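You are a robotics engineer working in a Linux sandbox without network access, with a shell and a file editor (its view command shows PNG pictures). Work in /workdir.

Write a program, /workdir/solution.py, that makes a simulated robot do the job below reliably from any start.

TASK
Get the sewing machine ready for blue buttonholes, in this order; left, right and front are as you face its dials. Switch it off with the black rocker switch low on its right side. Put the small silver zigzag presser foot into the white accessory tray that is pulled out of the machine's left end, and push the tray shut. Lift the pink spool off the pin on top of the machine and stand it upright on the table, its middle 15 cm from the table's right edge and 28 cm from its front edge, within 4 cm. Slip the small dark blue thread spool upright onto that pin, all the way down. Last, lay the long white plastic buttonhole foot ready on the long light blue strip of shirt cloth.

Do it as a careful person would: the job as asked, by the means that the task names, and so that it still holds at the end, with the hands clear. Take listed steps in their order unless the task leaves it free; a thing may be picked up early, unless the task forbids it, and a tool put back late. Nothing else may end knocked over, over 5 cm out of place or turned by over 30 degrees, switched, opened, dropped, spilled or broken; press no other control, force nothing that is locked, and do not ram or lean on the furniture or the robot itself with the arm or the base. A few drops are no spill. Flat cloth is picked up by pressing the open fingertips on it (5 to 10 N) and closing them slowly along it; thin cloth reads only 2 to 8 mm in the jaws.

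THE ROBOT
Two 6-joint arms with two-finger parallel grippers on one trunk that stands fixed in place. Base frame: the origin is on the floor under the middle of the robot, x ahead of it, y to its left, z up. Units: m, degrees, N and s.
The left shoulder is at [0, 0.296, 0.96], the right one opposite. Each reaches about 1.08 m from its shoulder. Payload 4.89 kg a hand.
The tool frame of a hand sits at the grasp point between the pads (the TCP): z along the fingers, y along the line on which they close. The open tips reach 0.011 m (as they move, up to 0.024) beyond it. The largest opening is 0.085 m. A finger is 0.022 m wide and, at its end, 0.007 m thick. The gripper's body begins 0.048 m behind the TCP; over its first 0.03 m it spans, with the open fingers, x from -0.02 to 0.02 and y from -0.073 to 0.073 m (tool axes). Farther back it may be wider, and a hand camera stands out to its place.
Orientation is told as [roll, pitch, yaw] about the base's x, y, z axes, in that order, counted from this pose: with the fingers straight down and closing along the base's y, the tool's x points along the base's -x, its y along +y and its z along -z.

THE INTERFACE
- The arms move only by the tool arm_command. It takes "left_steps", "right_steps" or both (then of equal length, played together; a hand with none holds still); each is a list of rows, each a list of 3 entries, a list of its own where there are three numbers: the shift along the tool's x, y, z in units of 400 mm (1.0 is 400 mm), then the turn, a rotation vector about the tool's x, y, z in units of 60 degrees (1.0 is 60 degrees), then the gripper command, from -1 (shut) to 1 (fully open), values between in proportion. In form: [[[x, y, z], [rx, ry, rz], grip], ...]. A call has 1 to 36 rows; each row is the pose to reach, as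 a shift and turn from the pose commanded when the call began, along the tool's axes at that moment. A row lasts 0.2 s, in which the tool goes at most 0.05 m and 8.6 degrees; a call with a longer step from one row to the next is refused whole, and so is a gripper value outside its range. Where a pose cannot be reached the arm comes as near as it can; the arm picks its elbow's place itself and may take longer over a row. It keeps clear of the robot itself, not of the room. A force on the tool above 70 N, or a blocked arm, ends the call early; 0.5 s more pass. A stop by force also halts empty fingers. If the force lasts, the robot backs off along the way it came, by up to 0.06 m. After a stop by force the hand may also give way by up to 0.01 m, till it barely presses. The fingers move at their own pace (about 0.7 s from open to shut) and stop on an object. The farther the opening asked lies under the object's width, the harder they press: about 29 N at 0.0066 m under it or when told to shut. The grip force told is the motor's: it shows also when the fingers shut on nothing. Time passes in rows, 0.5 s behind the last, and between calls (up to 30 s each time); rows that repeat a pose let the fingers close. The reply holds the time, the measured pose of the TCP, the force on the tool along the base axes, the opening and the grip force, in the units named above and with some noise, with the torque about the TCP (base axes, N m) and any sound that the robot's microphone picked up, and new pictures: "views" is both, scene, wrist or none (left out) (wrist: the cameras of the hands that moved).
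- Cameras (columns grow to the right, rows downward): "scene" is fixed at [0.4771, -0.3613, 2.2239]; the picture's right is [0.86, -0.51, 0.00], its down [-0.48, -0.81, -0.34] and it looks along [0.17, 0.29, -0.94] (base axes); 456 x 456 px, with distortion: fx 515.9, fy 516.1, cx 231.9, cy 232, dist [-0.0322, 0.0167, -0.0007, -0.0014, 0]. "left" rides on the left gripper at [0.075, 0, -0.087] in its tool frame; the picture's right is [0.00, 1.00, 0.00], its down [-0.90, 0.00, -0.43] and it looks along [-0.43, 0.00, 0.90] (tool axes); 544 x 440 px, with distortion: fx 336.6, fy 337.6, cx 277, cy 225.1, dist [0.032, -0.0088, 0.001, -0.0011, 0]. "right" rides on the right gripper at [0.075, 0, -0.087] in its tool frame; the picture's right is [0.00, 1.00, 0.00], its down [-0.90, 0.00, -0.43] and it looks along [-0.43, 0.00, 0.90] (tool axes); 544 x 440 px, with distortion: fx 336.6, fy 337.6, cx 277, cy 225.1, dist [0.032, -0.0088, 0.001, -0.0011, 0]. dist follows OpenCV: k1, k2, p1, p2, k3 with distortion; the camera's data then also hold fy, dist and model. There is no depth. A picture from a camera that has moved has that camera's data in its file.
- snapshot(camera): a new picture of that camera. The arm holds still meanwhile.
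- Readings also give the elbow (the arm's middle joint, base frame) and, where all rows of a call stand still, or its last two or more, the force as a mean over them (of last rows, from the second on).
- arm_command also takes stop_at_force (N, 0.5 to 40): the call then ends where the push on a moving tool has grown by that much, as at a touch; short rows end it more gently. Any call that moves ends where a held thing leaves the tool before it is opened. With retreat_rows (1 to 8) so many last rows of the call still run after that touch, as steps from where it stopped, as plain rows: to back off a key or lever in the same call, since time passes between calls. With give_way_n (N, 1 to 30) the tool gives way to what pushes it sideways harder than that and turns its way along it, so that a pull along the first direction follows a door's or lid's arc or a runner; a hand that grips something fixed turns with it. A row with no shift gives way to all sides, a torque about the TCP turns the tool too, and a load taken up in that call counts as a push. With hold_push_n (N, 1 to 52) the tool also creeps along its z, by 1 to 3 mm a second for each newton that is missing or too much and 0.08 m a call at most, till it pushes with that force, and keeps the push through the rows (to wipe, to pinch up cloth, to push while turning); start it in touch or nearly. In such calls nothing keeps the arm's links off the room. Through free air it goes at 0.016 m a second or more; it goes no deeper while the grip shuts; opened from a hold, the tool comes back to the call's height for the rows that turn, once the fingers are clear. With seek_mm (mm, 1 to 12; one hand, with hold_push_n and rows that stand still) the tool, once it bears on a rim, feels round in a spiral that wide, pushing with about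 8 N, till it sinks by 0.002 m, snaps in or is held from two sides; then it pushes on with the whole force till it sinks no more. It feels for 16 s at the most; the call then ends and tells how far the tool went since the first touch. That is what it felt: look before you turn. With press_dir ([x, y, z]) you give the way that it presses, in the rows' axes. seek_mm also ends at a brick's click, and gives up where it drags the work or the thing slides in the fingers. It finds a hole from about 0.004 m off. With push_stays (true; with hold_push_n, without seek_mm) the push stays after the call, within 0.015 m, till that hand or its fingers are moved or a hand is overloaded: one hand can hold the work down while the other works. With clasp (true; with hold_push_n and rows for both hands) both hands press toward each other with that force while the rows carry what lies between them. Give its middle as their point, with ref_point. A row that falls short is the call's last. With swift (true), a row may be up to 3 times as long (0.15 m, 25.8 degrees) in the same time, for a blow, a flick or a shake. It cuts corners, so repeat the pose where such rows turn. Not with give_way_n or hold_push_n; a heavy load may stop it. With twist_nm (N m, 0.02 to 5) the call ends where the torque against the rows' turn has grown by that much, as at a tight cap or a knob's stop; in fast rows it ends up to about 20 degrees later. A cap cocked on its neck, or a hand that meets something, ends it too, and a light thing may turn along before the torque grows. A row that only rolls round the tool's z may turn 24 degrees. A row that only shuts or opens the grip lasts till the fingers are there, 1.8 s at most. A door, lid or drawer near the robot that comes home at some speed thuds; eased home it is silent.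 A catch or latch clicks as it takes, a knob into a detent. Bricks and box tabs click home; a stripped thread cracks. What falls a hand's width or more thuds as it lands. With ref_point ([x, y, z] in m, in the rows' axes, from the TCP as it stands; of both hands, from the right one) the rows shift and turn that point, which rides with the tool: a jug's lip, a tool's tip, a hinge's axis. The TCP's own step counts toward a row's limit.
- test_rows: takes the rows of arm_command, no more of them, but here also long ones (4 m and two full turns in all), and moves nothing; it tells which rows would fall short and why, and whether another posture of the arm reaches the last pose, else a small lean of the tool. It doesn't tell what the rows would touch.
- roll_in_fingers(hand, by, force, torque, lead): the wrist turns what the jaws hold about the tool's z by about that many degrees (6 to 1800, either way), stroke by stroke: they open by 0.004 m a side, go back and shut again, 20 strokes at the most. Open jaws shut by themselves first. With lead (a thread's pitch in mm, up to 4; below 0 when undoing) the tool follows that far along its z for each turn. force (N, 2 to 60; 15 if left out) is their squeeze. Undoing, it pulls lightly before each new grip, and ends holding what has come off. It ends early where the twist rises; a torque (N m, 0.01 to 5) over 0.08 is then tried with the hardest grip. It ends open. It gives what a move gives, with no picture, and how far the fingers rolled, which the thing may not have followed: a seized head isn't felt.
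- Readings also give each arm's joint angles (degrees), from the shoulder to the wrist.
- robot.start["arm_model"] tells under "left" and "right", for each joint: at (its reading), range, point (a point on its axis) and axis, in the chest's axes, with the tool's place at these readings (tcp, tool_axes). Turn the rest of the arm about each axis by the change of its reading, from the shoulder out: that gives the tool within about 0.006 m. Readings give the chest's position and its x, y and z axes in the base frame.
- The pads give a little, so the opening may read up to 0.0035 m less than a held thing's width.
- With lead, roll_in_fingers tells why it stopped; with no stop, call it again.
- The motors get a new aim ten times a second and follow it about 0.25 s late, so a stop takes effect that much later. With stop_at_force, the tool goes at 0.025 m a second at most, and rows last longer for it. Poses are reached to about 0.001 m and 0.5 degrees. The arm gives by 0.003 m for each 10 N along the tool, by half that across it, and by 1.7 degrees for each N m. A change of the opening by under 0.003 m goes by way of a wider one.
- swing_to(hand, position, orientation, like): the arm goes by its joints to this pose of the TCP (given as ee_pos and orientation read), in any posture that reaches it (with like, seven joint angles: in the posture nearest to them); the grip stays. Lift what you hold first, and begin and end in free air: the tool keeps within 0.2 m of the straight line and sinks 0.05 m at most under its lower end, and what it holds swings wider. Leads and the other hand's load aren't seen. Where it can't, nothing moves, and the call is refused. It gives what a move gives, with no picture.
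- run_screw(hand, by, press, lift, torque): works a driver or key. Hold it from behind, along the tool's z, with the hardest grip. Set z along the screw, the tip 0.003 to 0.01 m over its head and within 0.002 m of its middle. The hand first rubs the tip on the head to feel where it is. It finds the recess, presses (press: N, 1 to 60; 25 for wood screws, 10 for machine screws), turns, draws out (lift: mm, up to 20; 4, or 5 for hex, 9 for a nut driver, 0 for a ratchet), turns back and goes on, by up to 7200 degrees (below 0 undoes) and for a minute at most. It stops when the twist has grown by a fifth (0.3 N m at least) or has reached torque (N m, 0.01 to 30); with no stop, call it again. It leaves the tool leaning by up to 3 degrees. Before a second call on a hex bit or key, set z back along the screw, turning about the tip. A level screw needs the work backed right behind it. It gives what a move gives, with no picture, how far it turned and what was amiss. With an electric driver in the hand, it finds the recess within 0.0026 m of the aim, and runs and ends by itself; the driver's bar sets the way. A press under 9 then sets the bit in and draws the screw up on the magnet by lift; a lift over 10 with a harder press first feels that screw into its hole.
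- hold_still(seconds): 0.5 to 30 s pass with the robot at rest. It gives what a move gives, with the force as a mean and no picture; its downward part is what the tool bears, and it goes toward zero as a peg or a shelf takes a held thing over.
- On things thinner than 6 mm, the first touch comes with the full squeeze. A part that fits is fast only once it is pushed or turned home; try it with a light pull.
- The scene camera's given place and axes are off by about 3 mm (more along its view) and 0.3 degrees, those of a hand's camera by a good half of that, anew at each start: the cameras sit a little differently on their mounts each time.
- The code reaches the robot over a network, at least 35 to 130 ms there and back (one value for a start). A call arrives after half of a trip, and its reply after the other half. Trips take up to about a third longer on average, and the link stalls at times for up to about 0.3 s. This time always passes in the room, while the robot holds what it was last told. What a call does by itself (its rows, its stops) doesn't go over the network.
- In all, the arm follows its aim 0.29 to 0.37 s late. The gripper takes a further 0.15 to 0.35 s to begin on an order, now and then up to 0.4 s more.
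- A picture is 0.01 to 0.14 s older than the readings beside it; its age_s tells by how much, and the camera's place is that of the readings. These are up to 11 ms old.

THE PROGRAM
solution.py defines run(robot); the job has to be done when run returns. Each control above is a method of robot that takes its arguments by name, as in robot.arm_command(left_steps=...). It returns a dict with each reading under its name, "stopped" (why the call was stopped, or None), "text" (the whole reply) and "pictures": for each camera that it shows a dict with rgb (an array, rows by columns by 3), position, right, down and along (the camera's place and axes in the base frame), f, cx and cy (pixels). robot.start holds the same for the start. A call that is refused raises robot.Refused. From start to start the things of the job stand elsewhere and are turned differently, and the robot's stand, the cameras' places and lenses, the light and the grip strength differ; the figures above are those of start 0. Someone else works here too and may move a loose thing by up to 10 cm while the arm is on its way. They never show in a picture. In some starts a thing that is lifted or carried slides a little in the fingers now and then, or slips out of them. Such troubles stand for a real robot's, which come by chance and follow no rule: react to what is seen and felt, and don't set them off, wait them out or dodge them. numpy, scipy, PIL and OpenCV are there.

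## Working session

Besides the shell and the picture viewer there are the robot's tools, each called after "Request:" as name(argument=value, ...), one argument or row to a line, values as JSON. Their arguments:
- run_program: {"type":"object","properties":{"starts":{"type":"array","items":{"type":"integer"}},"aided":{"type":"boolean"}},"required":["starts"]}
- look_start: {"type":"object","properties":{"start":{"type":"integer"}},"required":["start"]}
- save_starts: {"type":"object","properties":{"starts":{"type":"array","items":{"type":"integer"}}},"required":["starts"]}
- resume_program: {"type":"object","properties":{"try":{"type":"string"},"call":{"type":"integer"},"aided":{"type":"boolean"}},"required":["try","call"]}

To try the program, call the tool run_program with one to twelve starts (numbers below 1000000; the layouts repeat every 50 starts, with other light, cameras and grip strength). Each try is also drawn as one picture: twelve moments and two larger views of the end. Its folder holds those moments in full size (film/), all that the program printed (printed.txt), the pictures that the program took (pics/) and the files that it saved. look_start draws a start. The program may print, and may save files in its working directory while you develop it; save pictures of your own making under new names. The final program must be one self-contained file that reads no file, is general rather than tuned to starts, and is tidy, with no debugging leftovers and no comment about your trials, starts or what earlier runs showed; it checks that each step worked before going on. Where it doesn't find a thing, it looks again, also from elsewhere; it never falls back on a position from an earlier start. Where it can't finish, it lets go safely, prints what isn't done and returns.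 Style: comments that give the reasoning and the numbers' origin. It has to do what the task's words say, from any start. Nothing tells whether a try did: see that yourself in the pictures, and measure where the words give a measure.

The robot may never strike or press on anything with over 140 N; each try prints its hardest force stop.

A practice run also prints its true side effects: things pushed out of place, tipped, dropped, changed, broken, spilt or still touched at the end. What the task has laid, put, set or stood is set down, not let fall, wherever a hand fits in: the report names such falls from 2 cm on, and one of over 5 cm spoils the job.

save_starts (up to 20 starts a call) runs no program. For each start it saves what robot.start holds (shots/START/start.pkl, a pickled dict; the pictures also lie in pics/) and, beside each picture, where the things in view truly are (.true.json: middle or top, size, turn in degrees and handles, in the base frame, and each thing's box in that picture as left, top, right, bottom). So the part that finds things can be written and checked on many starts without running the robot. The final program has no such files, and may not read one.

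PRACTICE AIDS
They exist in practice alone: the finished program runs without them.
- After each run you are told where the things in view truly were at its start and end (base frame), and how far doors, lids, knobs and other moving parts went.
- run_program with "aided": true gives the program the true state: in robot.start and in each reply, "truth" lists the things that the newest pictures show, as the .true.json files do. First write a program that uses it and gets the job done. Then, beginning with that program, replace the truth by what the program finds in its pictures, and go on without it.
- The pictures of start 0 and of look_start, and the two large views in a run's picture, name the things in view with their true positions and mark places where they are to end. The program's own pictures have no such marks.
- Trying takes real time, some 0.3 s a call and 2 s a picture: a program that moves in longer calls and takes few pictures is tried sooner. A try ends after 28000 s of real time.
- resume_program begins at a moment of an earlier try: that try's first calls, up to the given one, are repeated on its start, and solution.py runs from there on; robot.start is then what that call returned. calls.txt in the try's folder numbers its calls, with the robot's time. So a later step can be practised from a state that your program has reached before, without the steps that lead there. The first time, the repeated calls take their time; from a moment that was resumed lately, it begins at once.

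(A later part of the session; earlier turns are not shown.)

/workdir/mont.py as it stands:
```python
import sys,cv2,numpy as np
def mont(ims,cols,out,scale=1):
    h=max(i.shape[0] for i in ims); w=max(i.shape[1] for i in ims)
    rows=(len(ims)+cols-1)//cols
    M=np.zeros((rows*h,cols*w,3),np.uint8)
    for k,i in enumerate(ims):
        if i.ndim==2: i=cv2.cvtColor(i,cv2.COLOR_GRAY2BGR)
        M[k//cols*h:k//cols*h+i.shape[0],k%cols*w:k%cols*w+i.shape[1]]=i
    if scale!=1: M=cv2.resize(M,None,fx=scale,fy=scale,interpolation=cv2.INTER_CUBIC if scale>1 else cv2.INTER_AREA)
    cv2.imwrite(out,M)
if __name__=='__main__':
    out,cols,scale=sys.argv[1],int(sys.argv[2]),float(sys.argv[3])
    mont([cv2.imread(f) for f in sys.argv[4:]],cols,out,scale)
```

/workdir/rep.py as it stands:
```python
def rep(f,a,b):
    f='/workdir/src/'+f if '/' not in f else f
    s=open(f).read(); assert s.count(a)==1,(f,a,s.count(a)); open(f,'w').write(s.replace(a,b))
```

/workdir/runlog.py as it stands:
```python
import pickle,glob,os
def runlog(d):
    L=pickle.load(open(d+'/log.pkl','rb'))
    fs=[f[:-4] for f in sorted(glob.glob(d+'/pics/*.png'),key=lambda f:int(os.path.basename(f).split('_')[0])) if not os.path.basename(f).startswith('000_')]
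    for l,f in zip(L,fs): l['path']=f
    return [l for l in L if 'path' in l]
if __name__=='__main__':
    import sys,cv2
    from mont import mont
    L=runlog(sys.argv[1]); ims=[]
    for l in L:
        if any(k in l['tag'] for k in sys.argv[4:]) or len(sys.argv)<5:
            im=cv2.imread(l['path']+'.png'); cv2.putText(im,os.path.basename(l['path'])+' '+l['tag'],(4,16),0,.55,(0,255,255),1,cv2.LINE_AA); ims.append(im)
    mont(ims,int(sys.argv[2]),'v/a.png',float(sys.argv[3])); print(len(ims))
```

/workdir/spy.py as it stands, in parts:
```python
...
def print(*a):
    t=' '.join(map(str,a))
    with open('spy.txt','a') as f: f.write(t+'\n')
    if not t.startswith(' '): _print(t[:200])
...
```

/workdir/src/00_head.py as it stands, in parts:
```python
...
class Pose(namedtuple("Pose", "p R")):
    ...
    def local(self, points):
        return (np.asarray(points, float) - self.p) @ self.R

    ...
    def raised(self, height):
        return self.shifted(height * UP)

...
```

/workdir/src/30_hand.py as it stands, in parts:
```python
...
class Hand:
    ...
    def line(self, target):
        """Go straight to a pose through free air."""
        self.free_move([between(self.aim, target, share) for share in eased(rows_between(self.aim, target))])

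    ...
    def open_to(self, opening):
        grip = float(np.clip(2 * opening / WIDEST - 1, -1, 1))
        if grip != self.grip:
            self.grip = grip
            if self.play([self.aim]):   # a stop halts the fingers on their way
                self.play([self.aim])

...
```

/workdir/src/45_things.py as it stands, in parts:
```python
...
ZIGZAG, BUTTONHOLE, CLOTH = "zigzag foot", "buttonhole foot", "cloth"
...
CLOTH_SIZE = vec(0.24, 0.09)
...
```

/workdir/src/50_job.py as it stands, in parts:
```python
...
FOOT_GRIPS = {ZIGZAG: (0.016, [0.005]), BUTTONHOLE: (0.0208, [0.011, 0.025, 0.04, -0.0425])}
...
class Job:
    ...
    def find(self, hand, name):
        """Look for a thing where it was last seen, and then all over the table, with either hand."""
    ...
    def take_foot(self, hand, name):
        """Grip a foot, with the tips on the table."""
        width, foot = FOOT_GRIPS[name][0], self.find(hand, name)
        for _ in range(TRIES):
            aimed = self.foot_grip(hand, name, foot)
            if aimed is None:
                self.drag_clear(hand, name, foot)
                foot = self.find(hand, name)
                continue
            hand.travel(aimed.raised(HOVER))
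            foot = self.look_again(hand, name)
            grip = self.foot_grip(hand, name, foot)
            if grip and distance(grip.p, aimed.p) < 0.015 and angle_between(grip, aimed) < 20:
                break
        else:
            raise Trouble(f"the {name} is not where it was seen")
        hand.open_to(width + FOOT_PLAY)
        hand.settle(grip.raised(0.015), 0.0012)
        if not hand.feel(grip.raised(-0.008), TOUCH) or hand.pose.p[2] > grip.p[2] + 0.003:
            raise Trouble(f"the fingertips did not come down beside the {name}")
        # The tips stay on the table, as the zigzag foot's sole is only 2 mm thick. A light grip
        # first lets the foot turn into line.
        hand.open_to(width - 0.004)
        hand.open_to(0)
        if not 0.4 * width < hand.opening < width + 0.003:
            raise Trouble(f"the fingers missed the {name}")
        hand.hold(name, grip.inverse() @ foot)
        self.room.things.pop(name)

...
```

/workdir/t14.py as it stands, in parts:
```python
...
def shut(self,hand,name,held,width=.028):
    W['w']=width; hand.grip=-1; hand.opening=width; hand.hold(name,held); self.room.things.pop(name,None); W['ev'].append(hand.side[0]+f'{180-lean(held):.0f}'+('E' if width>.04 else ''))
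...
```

Request:
run_program(
  starts=[128,129,130,131,132,133,134,135,136,137,139,140],
)

```text
start 128: the program ran to its end; ended at 404 s after 175 calls; force stops 0; side effects: none; picture: runs/033_start128/film.png
truly, at the start (base frame, m): power switch middle [0.874, 0.051, 0.818], turned to 12.0 degrees (shut -12.0, open 12.0); zigzag presser foot middle [0.606, 0.412, 0.763], turned 135.0 degrees; accessory tray top [0.879, 0.412, 0.782], turned -90.0 degrees; accessory tray middle [0.871, 0.454, 0.812], slid to 0.1 (shut 0.0, open 0.1); thread spool middle [0.92, 0.124, 1.081], turned -59.0 degrees; table right end top [0.735, 0.24, 0.76], turned -90.0 degrees; thread spool middle [0.591, 0.151, 0.787], turned -175.0 degrees; spool pin top [0.92, 0.124, 1.054], turned -90.0 degrees; white buttonhole foot middle [0.716, 0.333, 0.764], turned 162.0 degrees; shirt placket strip middle [0.482, 0.265, 0.761]
truly, at the end (base frame, m): power switch middle [0.874, 0.051, 0.818], turned to -12.0 degrees (shut -12.0, open 12.0); accessory tray middle [0.871, 0.354, 0.812], slid to 0.0 (shut 0.0, open 0.1); thread spool middle [0.684, 0.199, 0.787], turned -59.0 degrees; table right end top [0.735, 0.24, 0.76], turned -90.0 degrees; thread spool middle [0.921, 0.123, 1.081], turned 116.0 degrees; spool pin top [0.92, 0.124, 1.054], turned -90.0 degrees; white buttonhole foot middle [0.485, 0.272, 0.765], turned 176.0 degrees; shirt placket strip middle [0.482, 0.265, 0.761]
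truly, parts that move: power switch turns from -12 (shut) to 12 (open) degrees: 12 at the start, -12 to 12 on the way, -12 at the end; accessory tray slides from 0 (shut) to 100 (open) mm: 100 at the start, -0 to 100 on the way, 0 at the end; winder spindle turns from 0 (shut) to 360 (open) degrees: -0 at the start, -0 to -0 on the way, 0 at the end; bobbin winder slides from 0 (shut) to 10 (open) mm: 0 at the start, 0 to 0 on the way, 0 at the end; stitch dial turns from -100 (shut) to 100 (open) degrees: -60 at the start, -60 to -60 on the way, -60 at the end; thread tension dial turns from -50 (shut) to 50 (open) degrees: -0 at the start, -0 to -0 on the way, 0 at the end; hand wheel turns from 0 (shut) to 360 (open) degrees: 0 at the start, 0 to 0 on the way, -0 at the end; stitch length dial turns from -90 (shut) to 90 (open) degrees: 45 at the start, 45 to 45 on the way, 45 at the end
All steps are done.

start 129: the program ran to its end; ended at 409 s after 188 calls; force stops 0; side effects: none; picture: runs/033_start129/film.png
truly, at the start (base frame, m): power switch middle [0.774, -0.249, 0.818], turned to 12.0 degrees (shut -12.0, open 12.0); zigzag presser foot middle [0.471, 0.093, 0.763], turned 82.0 degrees; accessory tray top [0.779, 0.112, 0.782], turned -90.0 degrees; accessory tray middle [0.771, 0.154, 0.812], slid to 0.1 (shut 0.0, open 0.1); thread spool middle [0.82, -0.176, 1.081], turned -59.0 degrees; table right end top [0.635, -0.06, 0.76], turned -90.0 degrees; thread spool middle [0.488, -0.153, 0.787], turned 160.0 degrees; spool pin top [0.82, -0.176, 1.054], turned -90.0 degrees; white buttonhole foot middle [0.589, 0.025, 0.764], turned -112.0 degrees; shirt placket strip middle [0.382, -0.035, 0.761]; stitch dial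 middle [0.731, -0.196, 1.0], turned to -60.0 degrees (shut -100.0, open 100.0); winder spindle middle [0.776, -0.206, 1.06], turned to -0.0 degrees (shut 0.0, open 360.0); bobbin winder middle [0.776, -0.199, 1.056], slid to 0.0 (shut 0.0, open 0.01)
truly, at the end (base frame, m): power switch middle [0.774, -0.249, 0.818], turned to -12.0 degrees (shut -12.0, open 12.0); accessory tray middle [0.771, 0.054, 0.812], slid to 0.0 (shut 0.0, open 0.1); thread spool middle [0.585, -0.093, 0.787], turned -45.0 degrees; table right end top [0.635, -0.06, 0.76], turned -90.0 degrees; thread spool middle [0.819, -0.175, 1.081], turned 87.0 degrees; spool pin top [0.82, -0.176, 1.054], turned -90.0 degrees; white buttonhole foot middle [0.384, -0.027, 0.765], turned 176.0 degrees; shirt placket strip middle [0.382, -0.035, 0.761]; stitch dial middle [0.731, -0.196, 1.0], turned to -60.0 degrees (shut -100.0, open 100.0); winder spindle middle [0.776, -0.206, 1.06], turned to 0.0 degrees (shut 0.0, open 360.0); bobbin winder middle [0.776, -0.199, 1.056], slid to 0.0 (shut 0.0, open 0.01)
truly, parts that move: power switch turns from -12 (shut) to 12 (open) degrees: 12 at the start, -12 to 12 on the way, -12 at the end; accessory tray slides from 0 (shut) to 100 (open) mm: 100 at the start, -0 to 100 on the way, 0 at the end; stitch dial turns from -100 (shut) to 100 (open) degrees: -60 at the start, -60 to -60 on the way, -60 at the end; winder spindle turns from 0 (shut) to 360 (open) degrees: -0 at the start, -0 to -0 on the way, 0 at the end; bobbin winder slides from 0 (shut) to 10 (open) mm: 0 at the start, 0 to 0 on the way, 0 at the end; thread tension dial turns from -50 (shut) to 50 (open) degrees: -0 at the start, -0 to -0 on the way, -0 at the end; hand wheel turns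 from 0 (shut) to 360 (open) degrees: 0 at the start, 0 to 0 on the way, 0 at the end; stitch length dial turns from -90 (shut) to 90 (open) degrees: 45 at the start, 45 to 45 on the way, 45 at the end
All steps are done.

start 130: the program ran to its end; ended at 380 s after 174 calls; force stops 0; side effects: none; picture: runs/033_start130/film.png
truly, at the start (base frame, m): power switch middle [0.824, -0.099, 0.818], turned to 12.0 degrees (shut -12.0, open 12.0); zigzag presser foot middle [0.526, 0.227, 0.763], turned -142.0 degrees; accessory tray top [0.829, 0.262, 0.782], turned -90.0 degrees; accessory tray middle [0.821, 0.304, 0.812], slid to 0.1 (shut 0.0, open 0.1); thread spool middle [0.87, -0.026, 1.081], turned -59.0 degrees; table right end top [0.685, 0.09, 0.76], turned -90.0 degrees; thread spool middle [0.537, -0.007, 0.787], turned -93.0 degrees; spool pin top [0.87, -0.026, 1.054], turned -90.0 degrees; white buttonhole foot middle [0.624, 0.167, 0.764], turned 42.0 degrees; shirt placket strip middle [0.432, 0.115, 0.761]
truly, at the end (base frame, m): power switch middle [0.824, -0.099, 0.818], turned to -12.0 degrees (shut -12.0, open 12.0); accessory tray middle [0.821, 0.204, 0.812], slid to 0.0 (shut 0.0, open 0.1); thread spool middle [0.635, 0.047, 0.787], turned -55.0 degrees; table right end top [0.685, 0.09, 0.76], turned -90.0 degrees; thread spool middle [0.869, -0.027, 1.081], turned -151.0 degrees; spool pin top [0.87, -0.026, 1.054], turned -90.0 degrees; white buttonhole foot middle [0.431, 0.106, 0.765], turned -4.0 degrees; shirt placket strip middle [0.432, 0.115, 0.761]
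truly, parts that move: power switch turns from -12 (shut) to 12 (open) degrees: 12 at the start, -12 to 12 on the way, -12 at the end; accessory tray slides from 0 (shut) to 100 (open) mm: 100 at the start, -0 to 100 on the way, 0 at the end; winder spindle turns from 0 (shut) to 360 (open) degrees: -0 at the start, -0 to -0 on the way, -0 at the end; bobbin winder slides from 0 (shut) to 10 (open) mm: 0 at the start, 0 to 0 on the way, 0 at the end; stitch dial turns from -100 (shut) to 100 (open) degrees: -60 at the start, -60 to -60 on the way, -60 at the end; thread tension dial turns from -50 (shut) to 50 (open) degrees: -0 at the start, -0 to -0 on the way, -0 at the end; hand wheel turns from 0 (shut) to 360 (open) degrees: 0 at the start, 0 to 0 on the way, 0 at the end; stitch length dial turns from -90 (shut) to 90 (open) degrees: 45 at the start, 45 to 45 on the way, 45 at the end
All steps are done.

start 131: the program ran to its end; ended at 472 s after 212 calls; force stops 0; side effects: none; picture: runs/033_start131/film.png
truly, at the start (base frame, m): power switch middle [0.924, -0.199, 0.818], turned to 12.0 degrees (shut -12.0, open 12.0); zigzag presser foot middle [0.663, 0.105, 0.763], turned -5.0 degrees; accessory tray top [0.929, 0.162, 0.782], turned -90.0 degrees; accessory tray middle [0.921, 0.203, 0.812], slid to 0.1 (shut 0.0, open 0.1); thread spool middle [0.97, -0.126, 1.081], turned -59.0 degrees; table right end top [0.785, -0.01, 0.76], turned -90.0 degrees; thread spool middle [0.609, -0.108, 0.787], turned 15.0 degrees; spool pin top [0.97, -0.126, 1.054], turned -90.0 degrees; white buttonhole foot middle [0.707, 0.052, 0.764], turned -90.0 degrees; shirt placket strip middle [0.532, 0.015, 0.761]
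truly, at the end (base frame, m): power switch middle [0.924, -0.199, 0.818], turned to -12.0 degrees (shut -12.0, open 12.0); accessory tray middle [0.921, 0.104, 0.812], slid to 0.0 (shut 0.0, open 0.1); thread spool middle [0.731, -0.053, 0.787], turned -55.0 degrees; table right end top [0.785, -0.01, 0.76], turned -90.0 degrees; thread spool middle [0.969, -0.126, 1.081], turned -41.0 degrees; spool pin top [0.97, -0.126, 1.054], turned -90.0 degrees; white buttonhole foot middle [0.531, 0.008, 0.765], turned -3.0 degrees; shirt placket strip middle [0.539, 0.012, 0.761]
truly, parts that move: power switch turns from -12 (shut) to 12 (open) degrees: 12 at the start, -12 to 12 on the way, -12 at the end; accessory tray slides from 0 (shut) to 100 (open) mm: 100 at the start, -0 to 100 on the way, 0 at the end; winder spindle turns from 0 (shut) to 360 (open) degrees: -0 at the start, -0 to -0 on the way, 0 at the end; bobbin winder slides from 0 (shut) to 10 (open) mm: 0 at the start, 0 to 0 on the way, 0 at the end; stitch dial turns from -100 (shut) to 100 (open) degrees: -60 at the start, -60 to -60 on the way, -60 at the end; thread tension dial turns from -50 (shut) to 50 (open) degrees: -0 at the start, -0 to -0 on the way, 0 at the end; hand wheel turns from 0 (shut) to 360 (open) degrees: 0 at the start, 0 to 0 on the way, -0 at the end; stitch length dial turns from -90 (shut) to 90 (open) degrees: 45 at the start, 45 to 45 on the way, 45 at the end
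Trouble: the fingers missed the zigzag foot.
Trouble: the buttonhole foot slipped out of the fingers.
All steps are done.

start 132: the program ran to its end; ended at 386 s after 176 calls; force stops 0; side effects: none; picture: runs/033_start132/film.png
truly, at the start (base frame, m): power switch middle [0.874, 0.051, 0.818], turned to 12.0 degrees (shut -12.0, open 12.0); zigzag presser foot middle [0.656, 0.418, 0.763], turned -48.0 degrees; accessory tray middle [0.871, 0.454, 0.812], slid to 0.1 (shut 0.0, open 0.1); thread spool middle [0.92, 0.124, 1.081], turned -59.0 degrees; table right end top [0.735, 0.24, 0.76], turned -90.0 degrees; thread spool middle [0.589, 0.148, 0.787], turned 96.0 degrees; spool pin top [0.92, 0.124, 1.054], turned -90.0 degrees; white buttonhole foot middle [0.683, 0.331, 0.764], turned 57.0 degrees; shirt placket strip middle [0.482, 0.265, 0.761]
truly, at the end (base frame, m): power switch middle [0.874, 0.051, 0.818], turned to -12.0 degrees (shut -12.0, open 12.0); accessory tray middle [0.871, 0.354, 0.812], slid to 0.0 (shut 0.0, open 0.1); thread spool middle [0.684, 0.201, 0.787], turned -58.0 degrees; table right end top [0.735, 0.24, 0.76], turned -90.0 degrees; thread spool middle [0.919, 0.124, 1.081], turned 26.0 degrees; spool pin top [0.92, 0.124, 1.054], turned -90.0 degrees; white buttonhole foot middle [0.481, 0.257, 0.765], turned -4.0 degrees; shirt placket strip middle [0.482, 0.265, 0.761]
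truly, parts that move: power switch turns from -12 (shut) to 12 (open) degrees: 12 at the start, -12 to 12 on the way, -12 at the end; accessory tray slides from 0 (shut) to 100 (open) mm: 100 at the start, -0 to 100 on the way, 0 at the end; winder spindle turns from 0 (shut) to 360 (open) degrees: -0 at the start, -0 to -0 on the way, -0 at the end; bobbin winder slides from 0 (shut) to 10 (open) mm: 0 at the start, 0 to 0 on the way, 0 at the end; stitch dial turns from -100 (shut) to 100 (open) degrees: -60 at the start, -60 to -60 on the way, -60 at the end; thread tension dial turns from -50 (shut) to 50 (open) degrees: -0 at the start, -0 to -0 on the way, 0 at the end; hand wheel turns from 0 (shut) to 360 (open) degrees: 0 at the start, 0 to 0 on the way, 0 at the end; stitch length dial turns from -90 (shut) to 90 (open) degrees: 45 at the start, 45 to 45 on the way, 45 at the end
All steps are done.

start 133: the program ran to its end; ended at 368 s after 176 calls; force stops 0; side effects: none; picture: runs/033_start133/film.png
truly, at the start (base frame, m): power switch middle [0.824, -0.149, 0.818], turned to 12.0 degrees (shut -12.0, open 12.0); zigzag presser foot middle [0.542, 0.196, 0.763], turned 83.0 degrees; accessory tray top [0.829, 0.212, 0.782], turned -90.0 degrees; accessory tray middle [0.821, 0.254, 0.812], slid to 0.1 (shut 0.0, open 0.1); thread spool middle [0.87, -0.076, 1.081], turned -59.0 degrees; table right end top [0.685, 0.04, 0.76], turned -90.0 degrees; thread spool middle [0.627, -0.055, 0.787], turned 93.0 degrees; spool pin top [0.87, -0.076, 1.054], turned -90.0 degrees; white buttonhole foot middle [0.611, 0.18, 0.764], turned -33.0 degrees; shirt placket strip middle [0.432, 0.065, 0.761]; thread tension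 dial middle [0.784, 0.063, 1.008], turned to -0.0 degrees (shut -50.0, open 50.0)
truly, at the end (base frame, m): power switch middle [0.824, -0.149, 0.818], turned to -12.0 degrees (shut -12.0, open 12.0); accessory tray middle [0.821, 0.154, 0.812], slid to 0.0 (shut 0.0, open 0.1); thread spool middle [0.645, 0.019, 0.787], turned -20.0 degrees; table right end top [0.685, 0.04, 0.76], turned -90.0 degrees; thread spool middle [0.87, -0.076, 1.081], turned 30.0 degrees; spool pin top [0.87, -0.076, 1.054], turned -90.0 degrees; white buttonhole foot middle [0.431, 0.057, 0.765], turned -4.0 degrees; shirt placket strip middle [0.432, 0.065, 0.761]
truly, parts that move: power switch turns from -12 (shut) to 12 (open) degrees: 12 at the start, -12 to 12 on the way, -12 at the end; accessory tray slides from 0 (shut) to 100 (open) mm: 100 at the start, -0 to 100 on the way, 0 at the end; thread tension dial turns from -50 (shut) to 50 (open) degrees: -0 at the start, -0 to -0 on the way, -0 at the end; winder spindle turns from 0 (shut) to 360 (open) degrees: -0 at the start, -0 to -0 on the way, -0 at the end; bobbin winder slides from 0 (shut) to 10 (open) mm: 0 at the start, 0 to 0 on the way, 0 at the end; stitch dial turns from -100 (shut) to 100 (open) degrees: -60 at the start, -60 to -60 on the way, -60 at the end; hand wheel turns from 0 (shut) to 360 (open) degrees: 0 at the start, 0 to 0 on the way, 0 at the end; stitch length dial turns from -90 (shut) to 90 (open) degrees: 45 at the start, 45 to 45 on the way, 45 at the end
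All steps are done.

start 134: the program ran to its end; ended at 428 s after 198 calls; force stops 0; side effects: none; picture: runs/033_start134/film.png
truly, at the start (base frame, m): power switch middle [0.724, -0.199, 0.818], turned to 12.0 degrees (shut -12.0, open 12.0); zigzag presser foot middle [0.604, 0.085, 0.763], turned -86.0 degrees; accessory tray top [0.729, 0.162, 0.782], turned -90.0 degrees; accessory tray middle [0.721, 0.204, 0.812], slid to 0.1 (shut 0.0, open 0.1); thread spool middle [0.77, -0.126, 1.081], turned -59.0 degrees; table right end top [0.585, -0.01, 0.76], turned -90.0 degrees; thread spool middle [0.479, -0.101, 0.787], turned 165.0 degrees; spool pin top [0.77, -0.126, 1.054], turned -90.0 degrees; white buttonhole foot middle [0.507, 0.052, 0.764], turned -90.0 degrees; shirt placket strip middle [0.332, 0.015, 0.761]; winder spindle middle [0.726, -0.156, 1.06], turned to -0.0 degrees (shut 0.0, open 360.0); bobbin winder middle [0.726, -0.149, 1.056], slid to 0.0 (shut 0.0, open 0.01); stitch dial middle [0.681, -0.146, 1.0], turned to -60.0 degrees (shut -100.0, open 100.0); thread tension dial middle [0.684, 0.013, 1.008], turned to -0.0 degrees (shut -50.0, open 50.0); reverse key middle [0.687, 0.075, 0.972], slid to -0.0 (shut 0.0, open 0.003); hand wheel middle [0.747, -0.209, 0.998], turned to 0.0 degrees (shut 0.0, open 360.0)
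truly, at the end (base frame, m): power switch middle [0.724, -0.199, 0.818], turned to -12.0 degrees (shut -12.0, open 12.0); accessory tray middle [0.721, 0.104, 0.812], slid to 0.0 (shut 0.0, open 0.1); thread spool middle [0.543, -0.047, 0.787], turned -63.0 degrees; table right end top [0.585, -0.01, 0.76], turned -90.0 degrees; thread spool middle [0.771, -0.126, 1.081], turned 87.0 degrees; white buttonhole foot middle [0.334, 0.022, 0.765], turned 176.0 degrees; shirt placket strip middle [0.332, 0.015, 0.761]; winder spindle middle [0.726, -0.156, 1.06], turned to -0.0 degrees (shut 0.0, open 360.0); stitch dial middle [0.681, -0.146, 1.0], turned to -60.0 degrees (shut -100.0, open 100.0); bobbin winder middle [0.726, -0.149, 1.056], slid to 0.0 (shut 0.0, open 0.01); hand wheel middle [0.747, -0.209, 0.998], turned to 0.0 degrees (shut 0.0, open 360.0)
truly, parts that move: power switch turns from -12 (shut) to 12 (open) degrees: 12 at the start, -12 to 12 on the way, -12 at the end; accessory tray slides from 0 (shut) to 100 (open) mm: 100 at the start, -0 to 100 on the way, 0 at the end; winder spindle turns from 0 (shut) to 360 (open) degrees: -0 at the start, -0 to -0 on the way, -0 at the end; bobbin winder slides from 0 (shut) to 10 (open) mm: 0 at the start, 0 to 0 on the way, 0 at the end; stitch dial turns from -100 (shut) to 100 (open) degrees: -60 at the start, -60 to -60 on the way, -60 at the end; thread tension dial turns from -50 (shut) to 50 (open) degrees: -0 at the start, -0 to -0 on the way, -0 at the end; reverse key slides from 0 (shut) to 3 (open) mm: -0 at the start, -0 to -0 on the way, -0 at the end; hand wheel turns from 0 (shut) to 360 (open) degrees: 0 at the start, 0 to 0 on the way, 0 at the end
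Trouble: the fingers missed the zigzag foot.
All steps are done.

start 135: the program ran to its end; ended at 412 s after 195 calls; force stops 0; side effects: none; picture: runs/033_start135/film.png
truly, at the start (base frame, m): power switch middle [0.874, -0.049, 0.818], turned to 12.0 degrees (shut -12.0, open 12.0); zigzag presser foot middle [0.707, 0.328, 0.763], turned -103.0 degrees; accessory tray top [0.879, 0.312, 0.782], turned -90.0 degrees; accessory tray middle [0.871, 0.354, 0.812], slid to 0.1 (shut 0.0, open 0.1); thread spool middle [0.92, 0.024, 1.081], turned -59.0 degrees; table right end top [0.735, 0.14, 0.76], turned -90.0 degrees; thread spool middle [0.735, 0.081, 0.787], turned -146.0 degrees; spool pin top [0.92, 0.024, 1.054], turned -90.0 degrees; white buttonhole foot middle [0.648, 0.202, 0.764], turned 168.0 degrees; shirt placket strip middle [0.482, 0.165, 0.761]
truly, at the end (base frame, m): power switch middle [0.874, -0.049, 0.818], turned to -12.0 degrees (shut -12.0, open 12.0); accessory tray middle [0.871, 0.254, 0.812], slid to 0.0 (shut 0.0, open 0.1); thread spool middle [0.679, 0.105, 0.787], turned -64.0 degrees; table right end top [0.735, 0.14, 0.76], turned -90.0 degrees; thread spool middle [0.919, 0.023, 1.081], turned 179.0 degrees; spool pin top [0.92, 0.024, 1.054], turned -90.0 degrees; white buttonhole foot middle [0.486, 0.174, 0.765], turned 176.0 degrees; shirt placket strip middle [0.482, 0.164, 0.761]
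truly, parts that move: power switch turns from -12 (shut) to 12 (open) degrees: 12 at the start, -12 to 12 on the way, -12 at the end; accessory tray slides from 0 (shut) to 100 (open) mm: 100 at the start, -0 to 100 on the way, 0 at the end; winder spindle turns from 0 (shut) to 360 (open) degrees: -0 at the start, -0 to -0 on the way, -0 at the end; bobbin winder slides from 0 (shut) to 10 (open) mm: 0 at the start, 0 to 0 on the way, 0 at the end; stitch dial turns from -100 (shut) to 100 (open) degrees: -60 at the start, -60 to -60 on the way, -60 at the end; thread tension dial turns from -50 (shut) to 50 (open) degrees: -0 at the start, -0 to -0 on the way, 0 at the end; hand wheel turns from 0 (shut) to 360 (open) degrees: 0 at the start, 0 to 0 on the way, 0 at the end; stitch length dial turns from -90 (shut) to 90 (open) degrees: 45 at the start, 45 to 45 on the way, 45 at the end
Trouble: the zigzag foot slipped out of the fingers.
All steps are done.

start 136: the program ran to its end; ended at 421 s after 192 calls; force stops 0; side effects: none; picture: runs/033_start136/film.png
truly, at the start (base frame, m): power switch middle [0.874, -0.049, 0.818], turned to 12.0 degrees (shut -12.0, open 12.0); zigzag presser foot middle [0.704, 0.272, 0.763], turned 164.0 degrees; accessory tray top [0.879, 0.312, 0.782], turned -90.0 degrees; accessory tray middle [0.871, 0.354, 0.812], slid to 0.1 (shut 0.0, open 0.1); thread spool middle [0.92, 0.024, 1.081], turned -59.0 degrees; table right end top [0.735, 0.14, 0.76], turned -90.0 degrees; thread spool middle [0.623, 0.1, 0.787], turned -151.0 degrees; spool pin top [0.92, 0.024, 1.054], turned -90.0 degrees; white buttonhole foot middle [0.648, 0.208, 0.764], turned 2.0 degrees; shirt placket strip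 middle [0.482, 0.165, 0.761]
truly, at the end (base frame, m): power switch middle [0.874, -0.049, 0.818], turned to -12.0 degrees (shut -12.0, open 12.0); accessory tray middle [0.871, 0.254, 0.812], slid to 0.0 (shut 0.0, open 0.1); thread spool middle [0.701, 0.098, 0.787], turned -26.0 degrees; table right end top [0.735, 0.14, 0.76], turned -90.0 degrees; thread spool middle [0.92, 0.025, 1.081], turned 152.0 degrees; spool pin top [0.92, 0.024, 1.054], turned -90.0 degrees; white buttonhole foot middle [0.481, 0.154, 0.765], turned -4.0 degrees; shirt placket strip middle [0.482, 0.164, 0.761]
truly, parts that move: power switch turns from -12 (shut) to 12 (open) degrees: 12 at the start, -12 to 12 on the way, -12 at the end; accessory tray slides from 0 (shut) to 100 (open) mm: 100 at the start, -0 to 100 on the way, 0 at the end; winder spindle turns from 0 (shut) to 360 (open) degrees: -0 at the start, -0 to -0 on the way, -0 at the end; bobbin winder slides from 0 (shut) to 10 (open) mm: 0 at the start, 0 to 0 on the way, 0 at the end; stitch dial turns from -100 (shut) to 100 (open) degrees: -60 at the start, -60 to -60 on the way, -60 at the end; thread tension dial turns from -50 (shut) to 50 (open) degrees: -0 at the start, -0 to -0 on the way, 0 at the end; hand wheel turns from 0 (shut) to 360 (open) degrees: 0 at the start, 0 to 0 on the way, 0 at the end; stitch length dial turns from -90 (shut) to 90 (open) degrees: 45 at the start, 45 to 45 on the way, 45 at the end
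Trouble: the buttonhole foot slipped out of the fingers.
All steps are done.

start 137: the program ran to its end; ended at 509 s after 235 calls; force stops 0; side effects: none; picture: runs/033_start137/film.png
truly, at the start (base frame, m): power switch middle [0.874, -0.149, 0.818], turned to 12.0 degrees (shut -12.0, open 12.0); zigzag presser foot middle [0.582, 0.23, 0.763], turned 174.0 degrees; accessory tray top [0.879, 0.212, 0.782], turned -90.0 degrees; accessory tray middle [0.871, 0.254, 0.812], slid to 0.1 (shut 0.0, open 0.1); thread spool middle [0.92, -0.076, 1.081], turned -59.0 degrees; table right end top [0.735, 0.04, 0.76], turned -90.0 degrees; thread spool middle [0.573, -0.047, 0.787], turned -97.0 degrees; spool pin top [0.92, -0.076, 1.054], turned -90.0 degrees; white buttonhole foot middle [0.675, 0.117, 0.764], turned -40.0 degrees; shirt placket strip middle [0.482, 0.065, 0.761]
truly, at the end (base frame, m): power switch middle [0.874, -0.149, 0.818], turned to -12.0 degrees (shut -12.0, open 12.0); accessory tray middle [0.871, 0.154, 0.812], slid to 0.0 (shut 0.0, open 0.1); thread spool middle [0.683, 0.001, 0.787], turned -60.0 degrees; table right end top [0.735, 0.04, 0.76], turned -90.0 degrees; thread spool middle [0.92, -0.076, 1.081], turned -167.0 degrees; spool pin top [0.92, -0.076, 1.054], turned -90.0 degrees; white buttonhole foot middle [0.485, 0.056, 0.769], turned -1.0 degrees; shirt placket strip middle [0.474, 0.061, 0.762]
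truly, parts that move: power switch turns from -12 (shut) to 12 (open) degrees: 12 at the start, -12 to 12 on the way, -12 at the end; accessory tray slides from 0 (shut) to 100 (open) mm: 100 at the start, -0 to 100 on the way, 0 at the end; winder spindle turns from 0 (shut) to 360 (open) degrees: -0 at the start, -0 to -0 on the way, 0 at the end; bobbin winder slides from 0 (shut) to 10 (open) mm: 0 at the start, 0 to 0 on the way, 0 at the end; stitch dial turns from -100 (shut) to 100 (open) degrees: -60 at the start, -60 to -60 on the way, -60 at the end; thread tension dial turns from -50 (shut) to 50 (open) degrees: -0 at the start, -0 to -0 on the way, -0 at the end; hand wheel turns from 0 (shut) to 360 (open) degrees: 0 at the start, 0 to 0 on the way, 0 at the end; stitch length dial turns from -90 (shut) to 90 (open) degrees: 45 at the start, 45 to 45 on the way, 45 at the end
Trouble: the zigzag foot slipped out of the fingers.
Trouble: the buttonhole foot slipped out of the fingers.
Trouble: the fingers missed the buttonhole foot.
All steps are done.

start 139: the program ran to its end; ended at 535 s after 241 calls; force stops 0; side effects: none; picture: runs/033_start139/film.png
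truly, at the start (base frame, m): power switch middle [0.774, -0.049, 0.818], turned to 12.0 degrees (shut -12.0, open 12.0); zigzag presser foot middle [0.49, 0.221, 0.763], turned -73.0 degrees; accessory tray middle [0.771, 0.354, 0.812], slid to 0.1 (shut 0.0, open 0.1); thread spool middle [0.82, 0.024, 1.081], turned -59.0 degrees; table right end top [0.635, 0.14, 0.76], turned -90.0 degrees; thread spool middle [0.501, 0.078, 0.787], turned -40.0 degrees; spool pin top [0.82, 0.024, 1.054], turned -90.0 degrees; white buttonhole foot middle [0.592, 0.197, 0.764], turned -43.0 degrees; shirt placket strip middle [0.382, 0.165, 0.761]
truly, at the end (base frame, m): power switch middle [0.774, -0.049, 0.818], turned to -12.0 degrees (shut -12.0, open 12.0); accessory tray middle [0.771, 0.254, 0.812], slid to 0.0 (shut 0.0, open 0.1); thread spool middle [0.589, 0.092, 0.787], turned -59.0 degrees; table right end top [0.635, 0.14, 0.76], turned -90.0 degrees; thread spool middle [0.819, 0.024, 1.081], turned -113.0 degrees; spool pin top [0.82, 0.024, 1.054], turned -90.0 degrees; white buttonhole foot middle [0.38, 0.158, 0.765], turned -4.0 degrees; shirt placket strip middle [0.382, 0.165, 0.761]; reverse key middle [0.737, 0.225, 0.972], slid to -0.0 (shut 0.0, open 0.003)
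truly, parts that move: power switch turns from -12 (shut) to 12 (open) degrees: 12 at the start, -12 to 12 on the way, -12 at the end; accessory tray slides from 0 (shut) to 100 (open) mm: 100 at the start, -0 to 100 on the way, 0 at the end; thread tension dial turns from -50 (shut) to 50 (open) degrees: -0 at the start, -0 to -0 on the way, -0 at the end; reverse key slides from 0 (shut) to 3 (open) mm: -0 at the start, -0 to -0 on the way, -0 at the end; start and stop key slides from 0 (shut) to 3 (open) mm: -0 at the start, -0 to -0 on the way, -0 at the end; winder spindle turns from 0 (shut) to 360 (open) degrees: -0 at the start, -0 to -0 on the way, -0 at the end; bobbin winder slides from 0 (shut) to 10 (open) mm: 0 at the start, 0 to 0 on the way, 0 at the end; stitch dial turns from -100 (shut) to 100 (open) degrees: -60 at the start, -60 to -60 on the way, -60 at the end
Trouble: the zigzag foot slipped out of the fingers.
Trouble: the fingers missed the zigzag foot.
All steps are done.

start 140: the program ran to its end; ended at 400 s after 183 calls; force stops 0; side effects: none; picture: runs/033_start140/film.png
truly, at the start (base frame, m): power switch middle [0.824, -0.099, 0.818], turned to 12.0 degrees (shut -12.0, open 12.0); zigzag presser foot middle [0.698, 0.167, 0.763], turned 50.0 degrees; accessory tray top [0.829, 0.262, 0.782], turned -90.0 degrees; accessory tray middle [0.821, 0.304, 0.812], slid to 0.1 (shut 0.0, open 0.1); thread spool middle [0.87, -0.026, 1.081], turned -59.0 degrees; table right end top [0.685, 0.09, 0.76], turned -90.0 degrees; thread spool middle [0.602, -0.006, 0.787], turned 68.0 degrees; spool pin top [0.87, -0.026, 1.054], turned -90.0 degrees; white buttonhole foot middle [0.639, 0.116, 0.764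], turned 80.0 degrees; shirt placket strip middle [0.432, 0.115, 0.761]
truly, at the end (base frame, m): power switch middle [0.824, -0.099, 0.818], turned to -12.0 degrees (shut -12.0, open 12.0); accessory tray middle [0.821, 0.204, 0.812], slid to 0.0 (shut 0.0, open 0.1); thread spool middle [0.656, 0.042, 0.787], turned -65.0 degrees; table right end top [0.685, 0.09, 0.76], turned -90.0 degrees; thread spool middle [0.869, -0.025, 1.081], turned 1.0 degrees; white buttonhole foot middle [0.429, 0.103, 0.765], turned -4.0 degrees; shirt placket strip middle [0.433, 0.115, 0.761]
truly, parts that move: power switch turns from -12 (shut) to 12 (open) degrees: 12 at the start, -12 to 12 on the way, -12 at the end; accessory tray slides from 0 (shut) to 100 (open) mm: 100 at the start, -0 to 100 on the way, 0 at the end; winder spindle turns from 0 (shut) to 360 (open) degrees: -0 at the start, -0 to -0 on the way, -0 at the end; bobbin winder slides from 0 (shut) to 10 (open) mm: 0 at the start, 0 to 0 on the way, 0 at the end; stitch dial turns from -100 (shut) to 100 (open) degrees: -60 at the start, -60 to -60 on the way, -60 at the end; thread tension dial turns from -50 (shut) to 50 (open) degrees: -0 at the start, -0 to -0 on the way, -0 at the end; hand wheel turns from 0 (shut) to 360 (open) degrees: 0 at the start, 0 to 0 on the way, 0 at the end; stitch length dial turns from -90 (shut) to 90 (open) degrees: 45 at the start, 45 to 45 on the way, 45 at the end
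All steps are done.
```

```bash
cd /workdir; sed 's/  */ /g' runs/033_start137/spy.txt | grep -v snapshot | grep -B2 -A42 "buttonhole foot slipped" | cut -c1-150; python3 - <<'P'
from runlog import *
from mont import mont
import cv2
ims=[]
L=[l for l in runlog('runs/033_start137') if 'lay_butt' in l['tag']]
print([(l['n'],l['tag'][20:]) for l in L])
ims=[cv2.imread(l['path']+'.png') for l in L[-8:] if l['tag'].endswith('look_again')]+[cv2.imread(L[-1]['path']+'.png')]
L=[l for l in runlog('runs/033_start131') if 'lay_butt' in l['tag']]
ims+=[cv2.imread(l['path']+'.png') for l in L[-4:] if l['tag'].endswith('look_again')]+[cv2.imread(L[-1]['path']+'.png')]
mont(ims,3,'v/a.png',.7)
P
```

```text
 179 394.5 l 5 [0.5751, 0.0764, 0.8022] [0.1, -0.2, 67.9] F [-0.1, 0.8, -0.3] w 0.0207 lay_buttonhole_foot
 180 397.0 l 5 [0.4807, 0.0441, 0.8036] [0.1, 0.1, 86.2] F [-0.1, -0.2, -0.3] w 0.0 stopped in row 5 (left hand): the held thing left the tool; the co
Trouble: the buttonhole foot slipped out of the fingers.
 181 398.7 l 5 [0.4794, 0.0449, 0.8953] [0.0, 0.1, 86.2] F [0.0, -0.8, 0.0] w 0.0 rise
 182 400.6 l 1 [0.4794, 0.045, 0.8947] [0.1, 0.1, 86.2] F [-0.5, 0.6, 0.0] w 0.0848 find
 184 404.9 l 10 [0.4648, 0.0809, 1.0707] [-0.1, 20.0, 135.2] F [0.0, 0.5, 0.3] w 0.0848 find
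 = note butt [0.4915 0.0566] -94 | clot [0.4839 0.0647] 86 | pink [0.6829 0.0014] 0 1.6s
 187 410.4 l 6 [0.4694, 0.0773, 0.952] [-0.2, 20.0, 135.1] F [0.7, -0.4, -0.5] w 0.0848 find
 = note butt [0.4915 0.0576] -94 | clot [0.4833 0.0648] 86 | pink - 1.7s
 190 416.6 l 10 [0.491, 0.0483, 0.8539] [-0.2, 0.1, 85.9] F [0.2, -0.4, 0.3] w 0.0848 take_foot
 = note butt [0.4915 0.0586] -94 | clot - | pink - 1.6s
 192 420.0 l 1 [0.4911, 0.0483, 0.8541] [-0.2, 0.1, 86.0] F [-0.7, -0.1, 0.2] w 0.0349 take_foot
 193 421.3 l 3 [0.4894, 0.0479, 0.7988] [0.2, -0.1, 86.0] F [-1.0, 0.2, 0.8] w 0.0349 take_foot
 194 422.4 l 2 [0.4915, 0.0481, 0.7978] [-0.2, 0.2, 86.5] F [-0.3, 0.0, 0.5] w 0.0349 take_foot
 195 425.5 l 16 stop=2.5 [0.4913, 0.0475, 0.7844] [0.2, -0.1, 86.0] F [0.3, 1.2, 1.0] w 0.0349 TOUCH take_foot
 196 427.6 l 1 [0.4919, 0.0474, 0.7853] [0.0, -0.1, 86.0] F [0.1, -0.1, 4.0] w 0.0151 take_foot
 197 429.4 l 1 [0.492, 0.0472, 0.7852] [0.0, 0.0, 86.0] F [0.5, -0.7, 3.1] w 0.0046 take_foot
Trouble: the fingers missed the buttonhole foot.
 198 435.1 l 1 [0.492, 0.0471, 0.7853] [0.0, 0.0, 86.0] F [-0.3, -0.6, 3.1] w 0.013 rise
 199 436.9 l 5 [0.4907, 0.0468, 0.8737] [0.0, 0.0, 86.0] F [0.0, -0.5, 0.4] w 0.0127 rise
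 201 442.6 l 17 [0.4186, 0.409, 1.2167] [-0.1, 0.2, 0.3] F [0.7, 0.0, 0.5] w 0.0127 lay_buttonhole_foot
 203 448.0 r 15 [0.4945, 0.043, 1.071] [0.0, 20.0, -60.0] F [-0.7, 1.2, -0.6] w 0.0854 find
 = note butt [0.5085 0.0567] -93 | clot [0.4867 0.064 ] 89 | pink - 1.3s
 206 453.0 r 6 [0.5289, 0.0361, 0.9505] [0.0, 20.4, -45.2] F [0.3, -0.2, 0.3] w 0.0854 find
 = note butt [0.5085 0.0557] -92 | clot [0.4864 0.0633] 89 | pink [0.6832 0.0012] 0 1.3s
 209 458.5 r 10 [0.5093, 0.0453, 0.8521] [0.0, 0.0, -91.9] F [0.6, -0.3, 0.7] w 0.0854 take_foot
 = note butt [0.5075 0.0547] -93 | clot - | pink - 1.7s
 211 462.0 r 1 [0.5094, 0.0452, 0.8522] [0.0, 0.1, -91.9] F [0.1, 0.4, -0.3] w 0.0347 take_foot
 212 463.4 r 3 [0.5076, 0.0445, 0.7971] [0.0, 0.0, -92.5] F [0.6, 0.1, -0.2] w 0.0347 take_foot
 213 464.5 r 2 [0.507, 0.0448, 0.7985] [0.0, 0.1, -93.0] F [1.2, 0.8, -0.8] w 0.0347 take_foot
 214 467.8 r 16 stop=2.5 [0.5068, 0.0432, 0.7841] [0.0, 0.1, -93.0] F [0.2, 0.1, 0.6] w 0.0347 TOUCH take_foot
 215 469.9 r 1 [0.5064, 0.0429, 0.7851] [-0.1, 0.1, -93.0] F [-0.6, -0.5, 2.9] w 0.0207 take_foot
 216 471.3 r 1 [0.5063, 0.0429, 0.7851] [-0.2, 0.1, -93.0] F [-0.1, -0.1, 3.9] w 0.0207 take_foot
 217 472.4 r 2 [0.5068, 0.0432, 0.8017] [-0.1, 0.1, -93.0] F [-0.4, 0.6, -0.6] w 0.0207 lay_buttonhole_foot
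 218 473.6 r 2 [0.4964, 0.0439, 0.8015] [0.3, -0.2, -92.1] F [-1.0, 0.1, -0.4] w 0.0207 lay_buttonhole_foot
 219 474.8 r 2 [0.4861, 0.0432, 0.8026] [0.3, -0.2, -91.6] F [0.2, -0.6, -0.5] w 0.0207 lay_buttonhole_foot
 220 478.3 r 18 stop=2.5 [0.4859, 0.0426, 0.7853] [0.2, -0.2, -91.6] F [0.1, 0.5, 0.3] w 0.0207 TOUCH lay_foot
 221 479.5 r 2 [0.4859, 0.0428, 0.7863] [0.2, -0.2, -91.6] F [-0.3, 0.0, 0.3] w 0.0207 lay_foot
 222 481.0 r 1 [0.486, 0.0427, 0.7863] [-0.2, 0.1, -91.1] F [0.1, 0.0, 0.6] w 0.0344 lay_foot
 223 482.6 r 4 [0.4858, 0.0449, 0.858] [-0.2, 0.1, -91.1] F [-0.5, 0.4, -0.6] w 0.0344 lay_foot
 224 484.3 r 1 [0.4859, 0.0449, 0.8579] [-0.2, 0.1, -91.1] F [-0.4, 1.0, 0.3] w 0.0849 find
 226 488.6 r 9 [0.4675, 0.0455, 1.0711] [0.1, 19.9, -135.1] F [0.1, -0.1, -1.0] w 0.0852 find
 = note butt [0.4865 0.0556] -91 | clot [0.4751 0.0606] 85 | pink [0.6833 0.0017] 0 1.4s
 229 493.6 r 6 [0.4665, 0.0331, 0.952] [0.1, 19.9, -135.1] F [0.6, -0.6, 0.1] w 0.0846 find
 = note butt [0.4875 0.0556] -91 | clot [0.4753 0.0602] 85 | pink [0.6835 0.0019] 0 1.2s
[(165, 'find'), (168, 'take_foot/find'), (171, 'take_foot/look_again'), (185, 'find'), (188, 'take_foot/find'), (191, 'take_foot/look_again'), (204, 'find'), (207, 'take_foot/find'), (210, 'take_foot/look_again'), (227, 'find'), (230, 'find')]
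```

View /workdir/v/a.png

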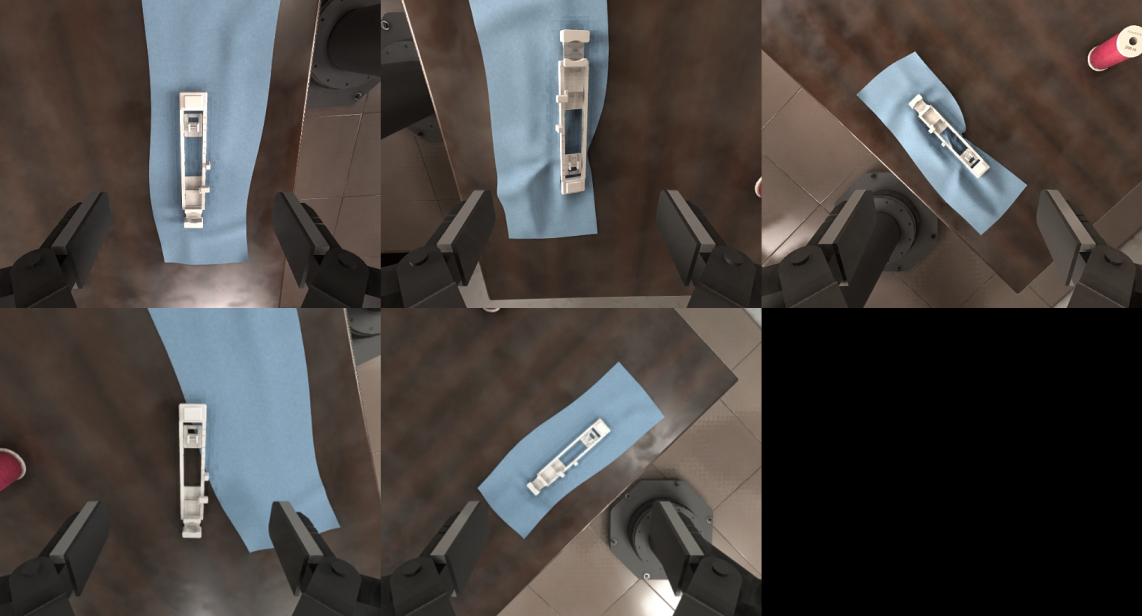

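```bash
cd /workdir; python3 - <<'P'
from rep import rep
rep('50_job.py','''        """Grip a foot, with the tips on the table."""
        width, foot = FOOT_GRIPS[name][0], self.find(hand, name)
''','''        """Grip a foot, with the tips on the table."""
        if CLOTH not in self.seen:
            self.find(hand, CLOTH)
        width, foot = FOOT_GRIPS[name][0], self.find(hand, name)
''')
rep('50_job.py','''        # The tips stay on the table, as the zigzag foot's sole is only 2 mm thick. A light grip
        # first lets the foot turn into line.
        hand.open_to(width - 0.004)
''','''        # The tips stay on the table, as the zigzag foot's sole is only 2 mm thick; but they must not
        # press on the cloth, which they would pinch up. They reach 1 mm farther as they shut.
        if np.all(np.abs(self.seen[CLOTH].local(grip.p)[:2]) < CLOTH_SIZE / 2 + 0.025):
            hand.line(hand.aim.raised(0.002))
        hand.open_to(width - 0.004)   # a light grip first lets the foot turn into line
''')
P
grep -c "clot \[" runs/033*/spy.txt | tr '\n' ' '; for f in runs/03[123]*/spy.txt; do awk '/switch_off/{exit} /= note/ && /clot \[/{s=1} END{printf "%d", s}' $f; done; echo; grep -n "lay_buttonhole_foot" -A8 src/50_job.py | head -12
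```

```text
runs/033_start128/spy.txt:6 runs/033_start129/spy.txt:6 runs/033_start130/spy.txt:6 runs/033_start131/spy.txt:7 runs/033_start132/spy.txt:6 runs/033_start133/spy.txt:5 runs/033_start134/spy.txt:6 runs/033_start135/spy.txt:5 runs/033_start136/spy.txt:7 runs/033_start137/spy.txt:10 runs/033_start139/spy.txt:6 runs/033_start140/spy.txt:6 111111111111111111111111111111111111
372:    def lay_buttonhole_foot(self):
373-        foot, cloth = (self.seen.get(name) or self.find(self.use(self.left), name) for name in (BUTTONHOLE, CLOTH))
374-        hand = self.use(max((self.left, self.right), key=lambda hand: (
375-            hand.gap([Pose(cloth.p + 0.02 * UP, FINGERS_DOWN)], ignore=("other arm",)) > 0,
376-            self.foot_grip(hand, BUTTONHOLE, foot) is not None, -distance(hand.arm.shoulder @ hand.arm.mirror, foot.p))))
377-        self.find(hand, CLOTH)
378-        self.take_foot(hand, BUTTONHOLE)
379-        hand.line(hand.aim.raised(LOW))
380-        cloth = self.seen[CLOTH]
--
790:             (job.lay_buttonhole_foot, "laying the buttonhole foot on the strip"),
791-             (job.correct_pink_spool, "seeing that the pink spool still stands on its place")]
```

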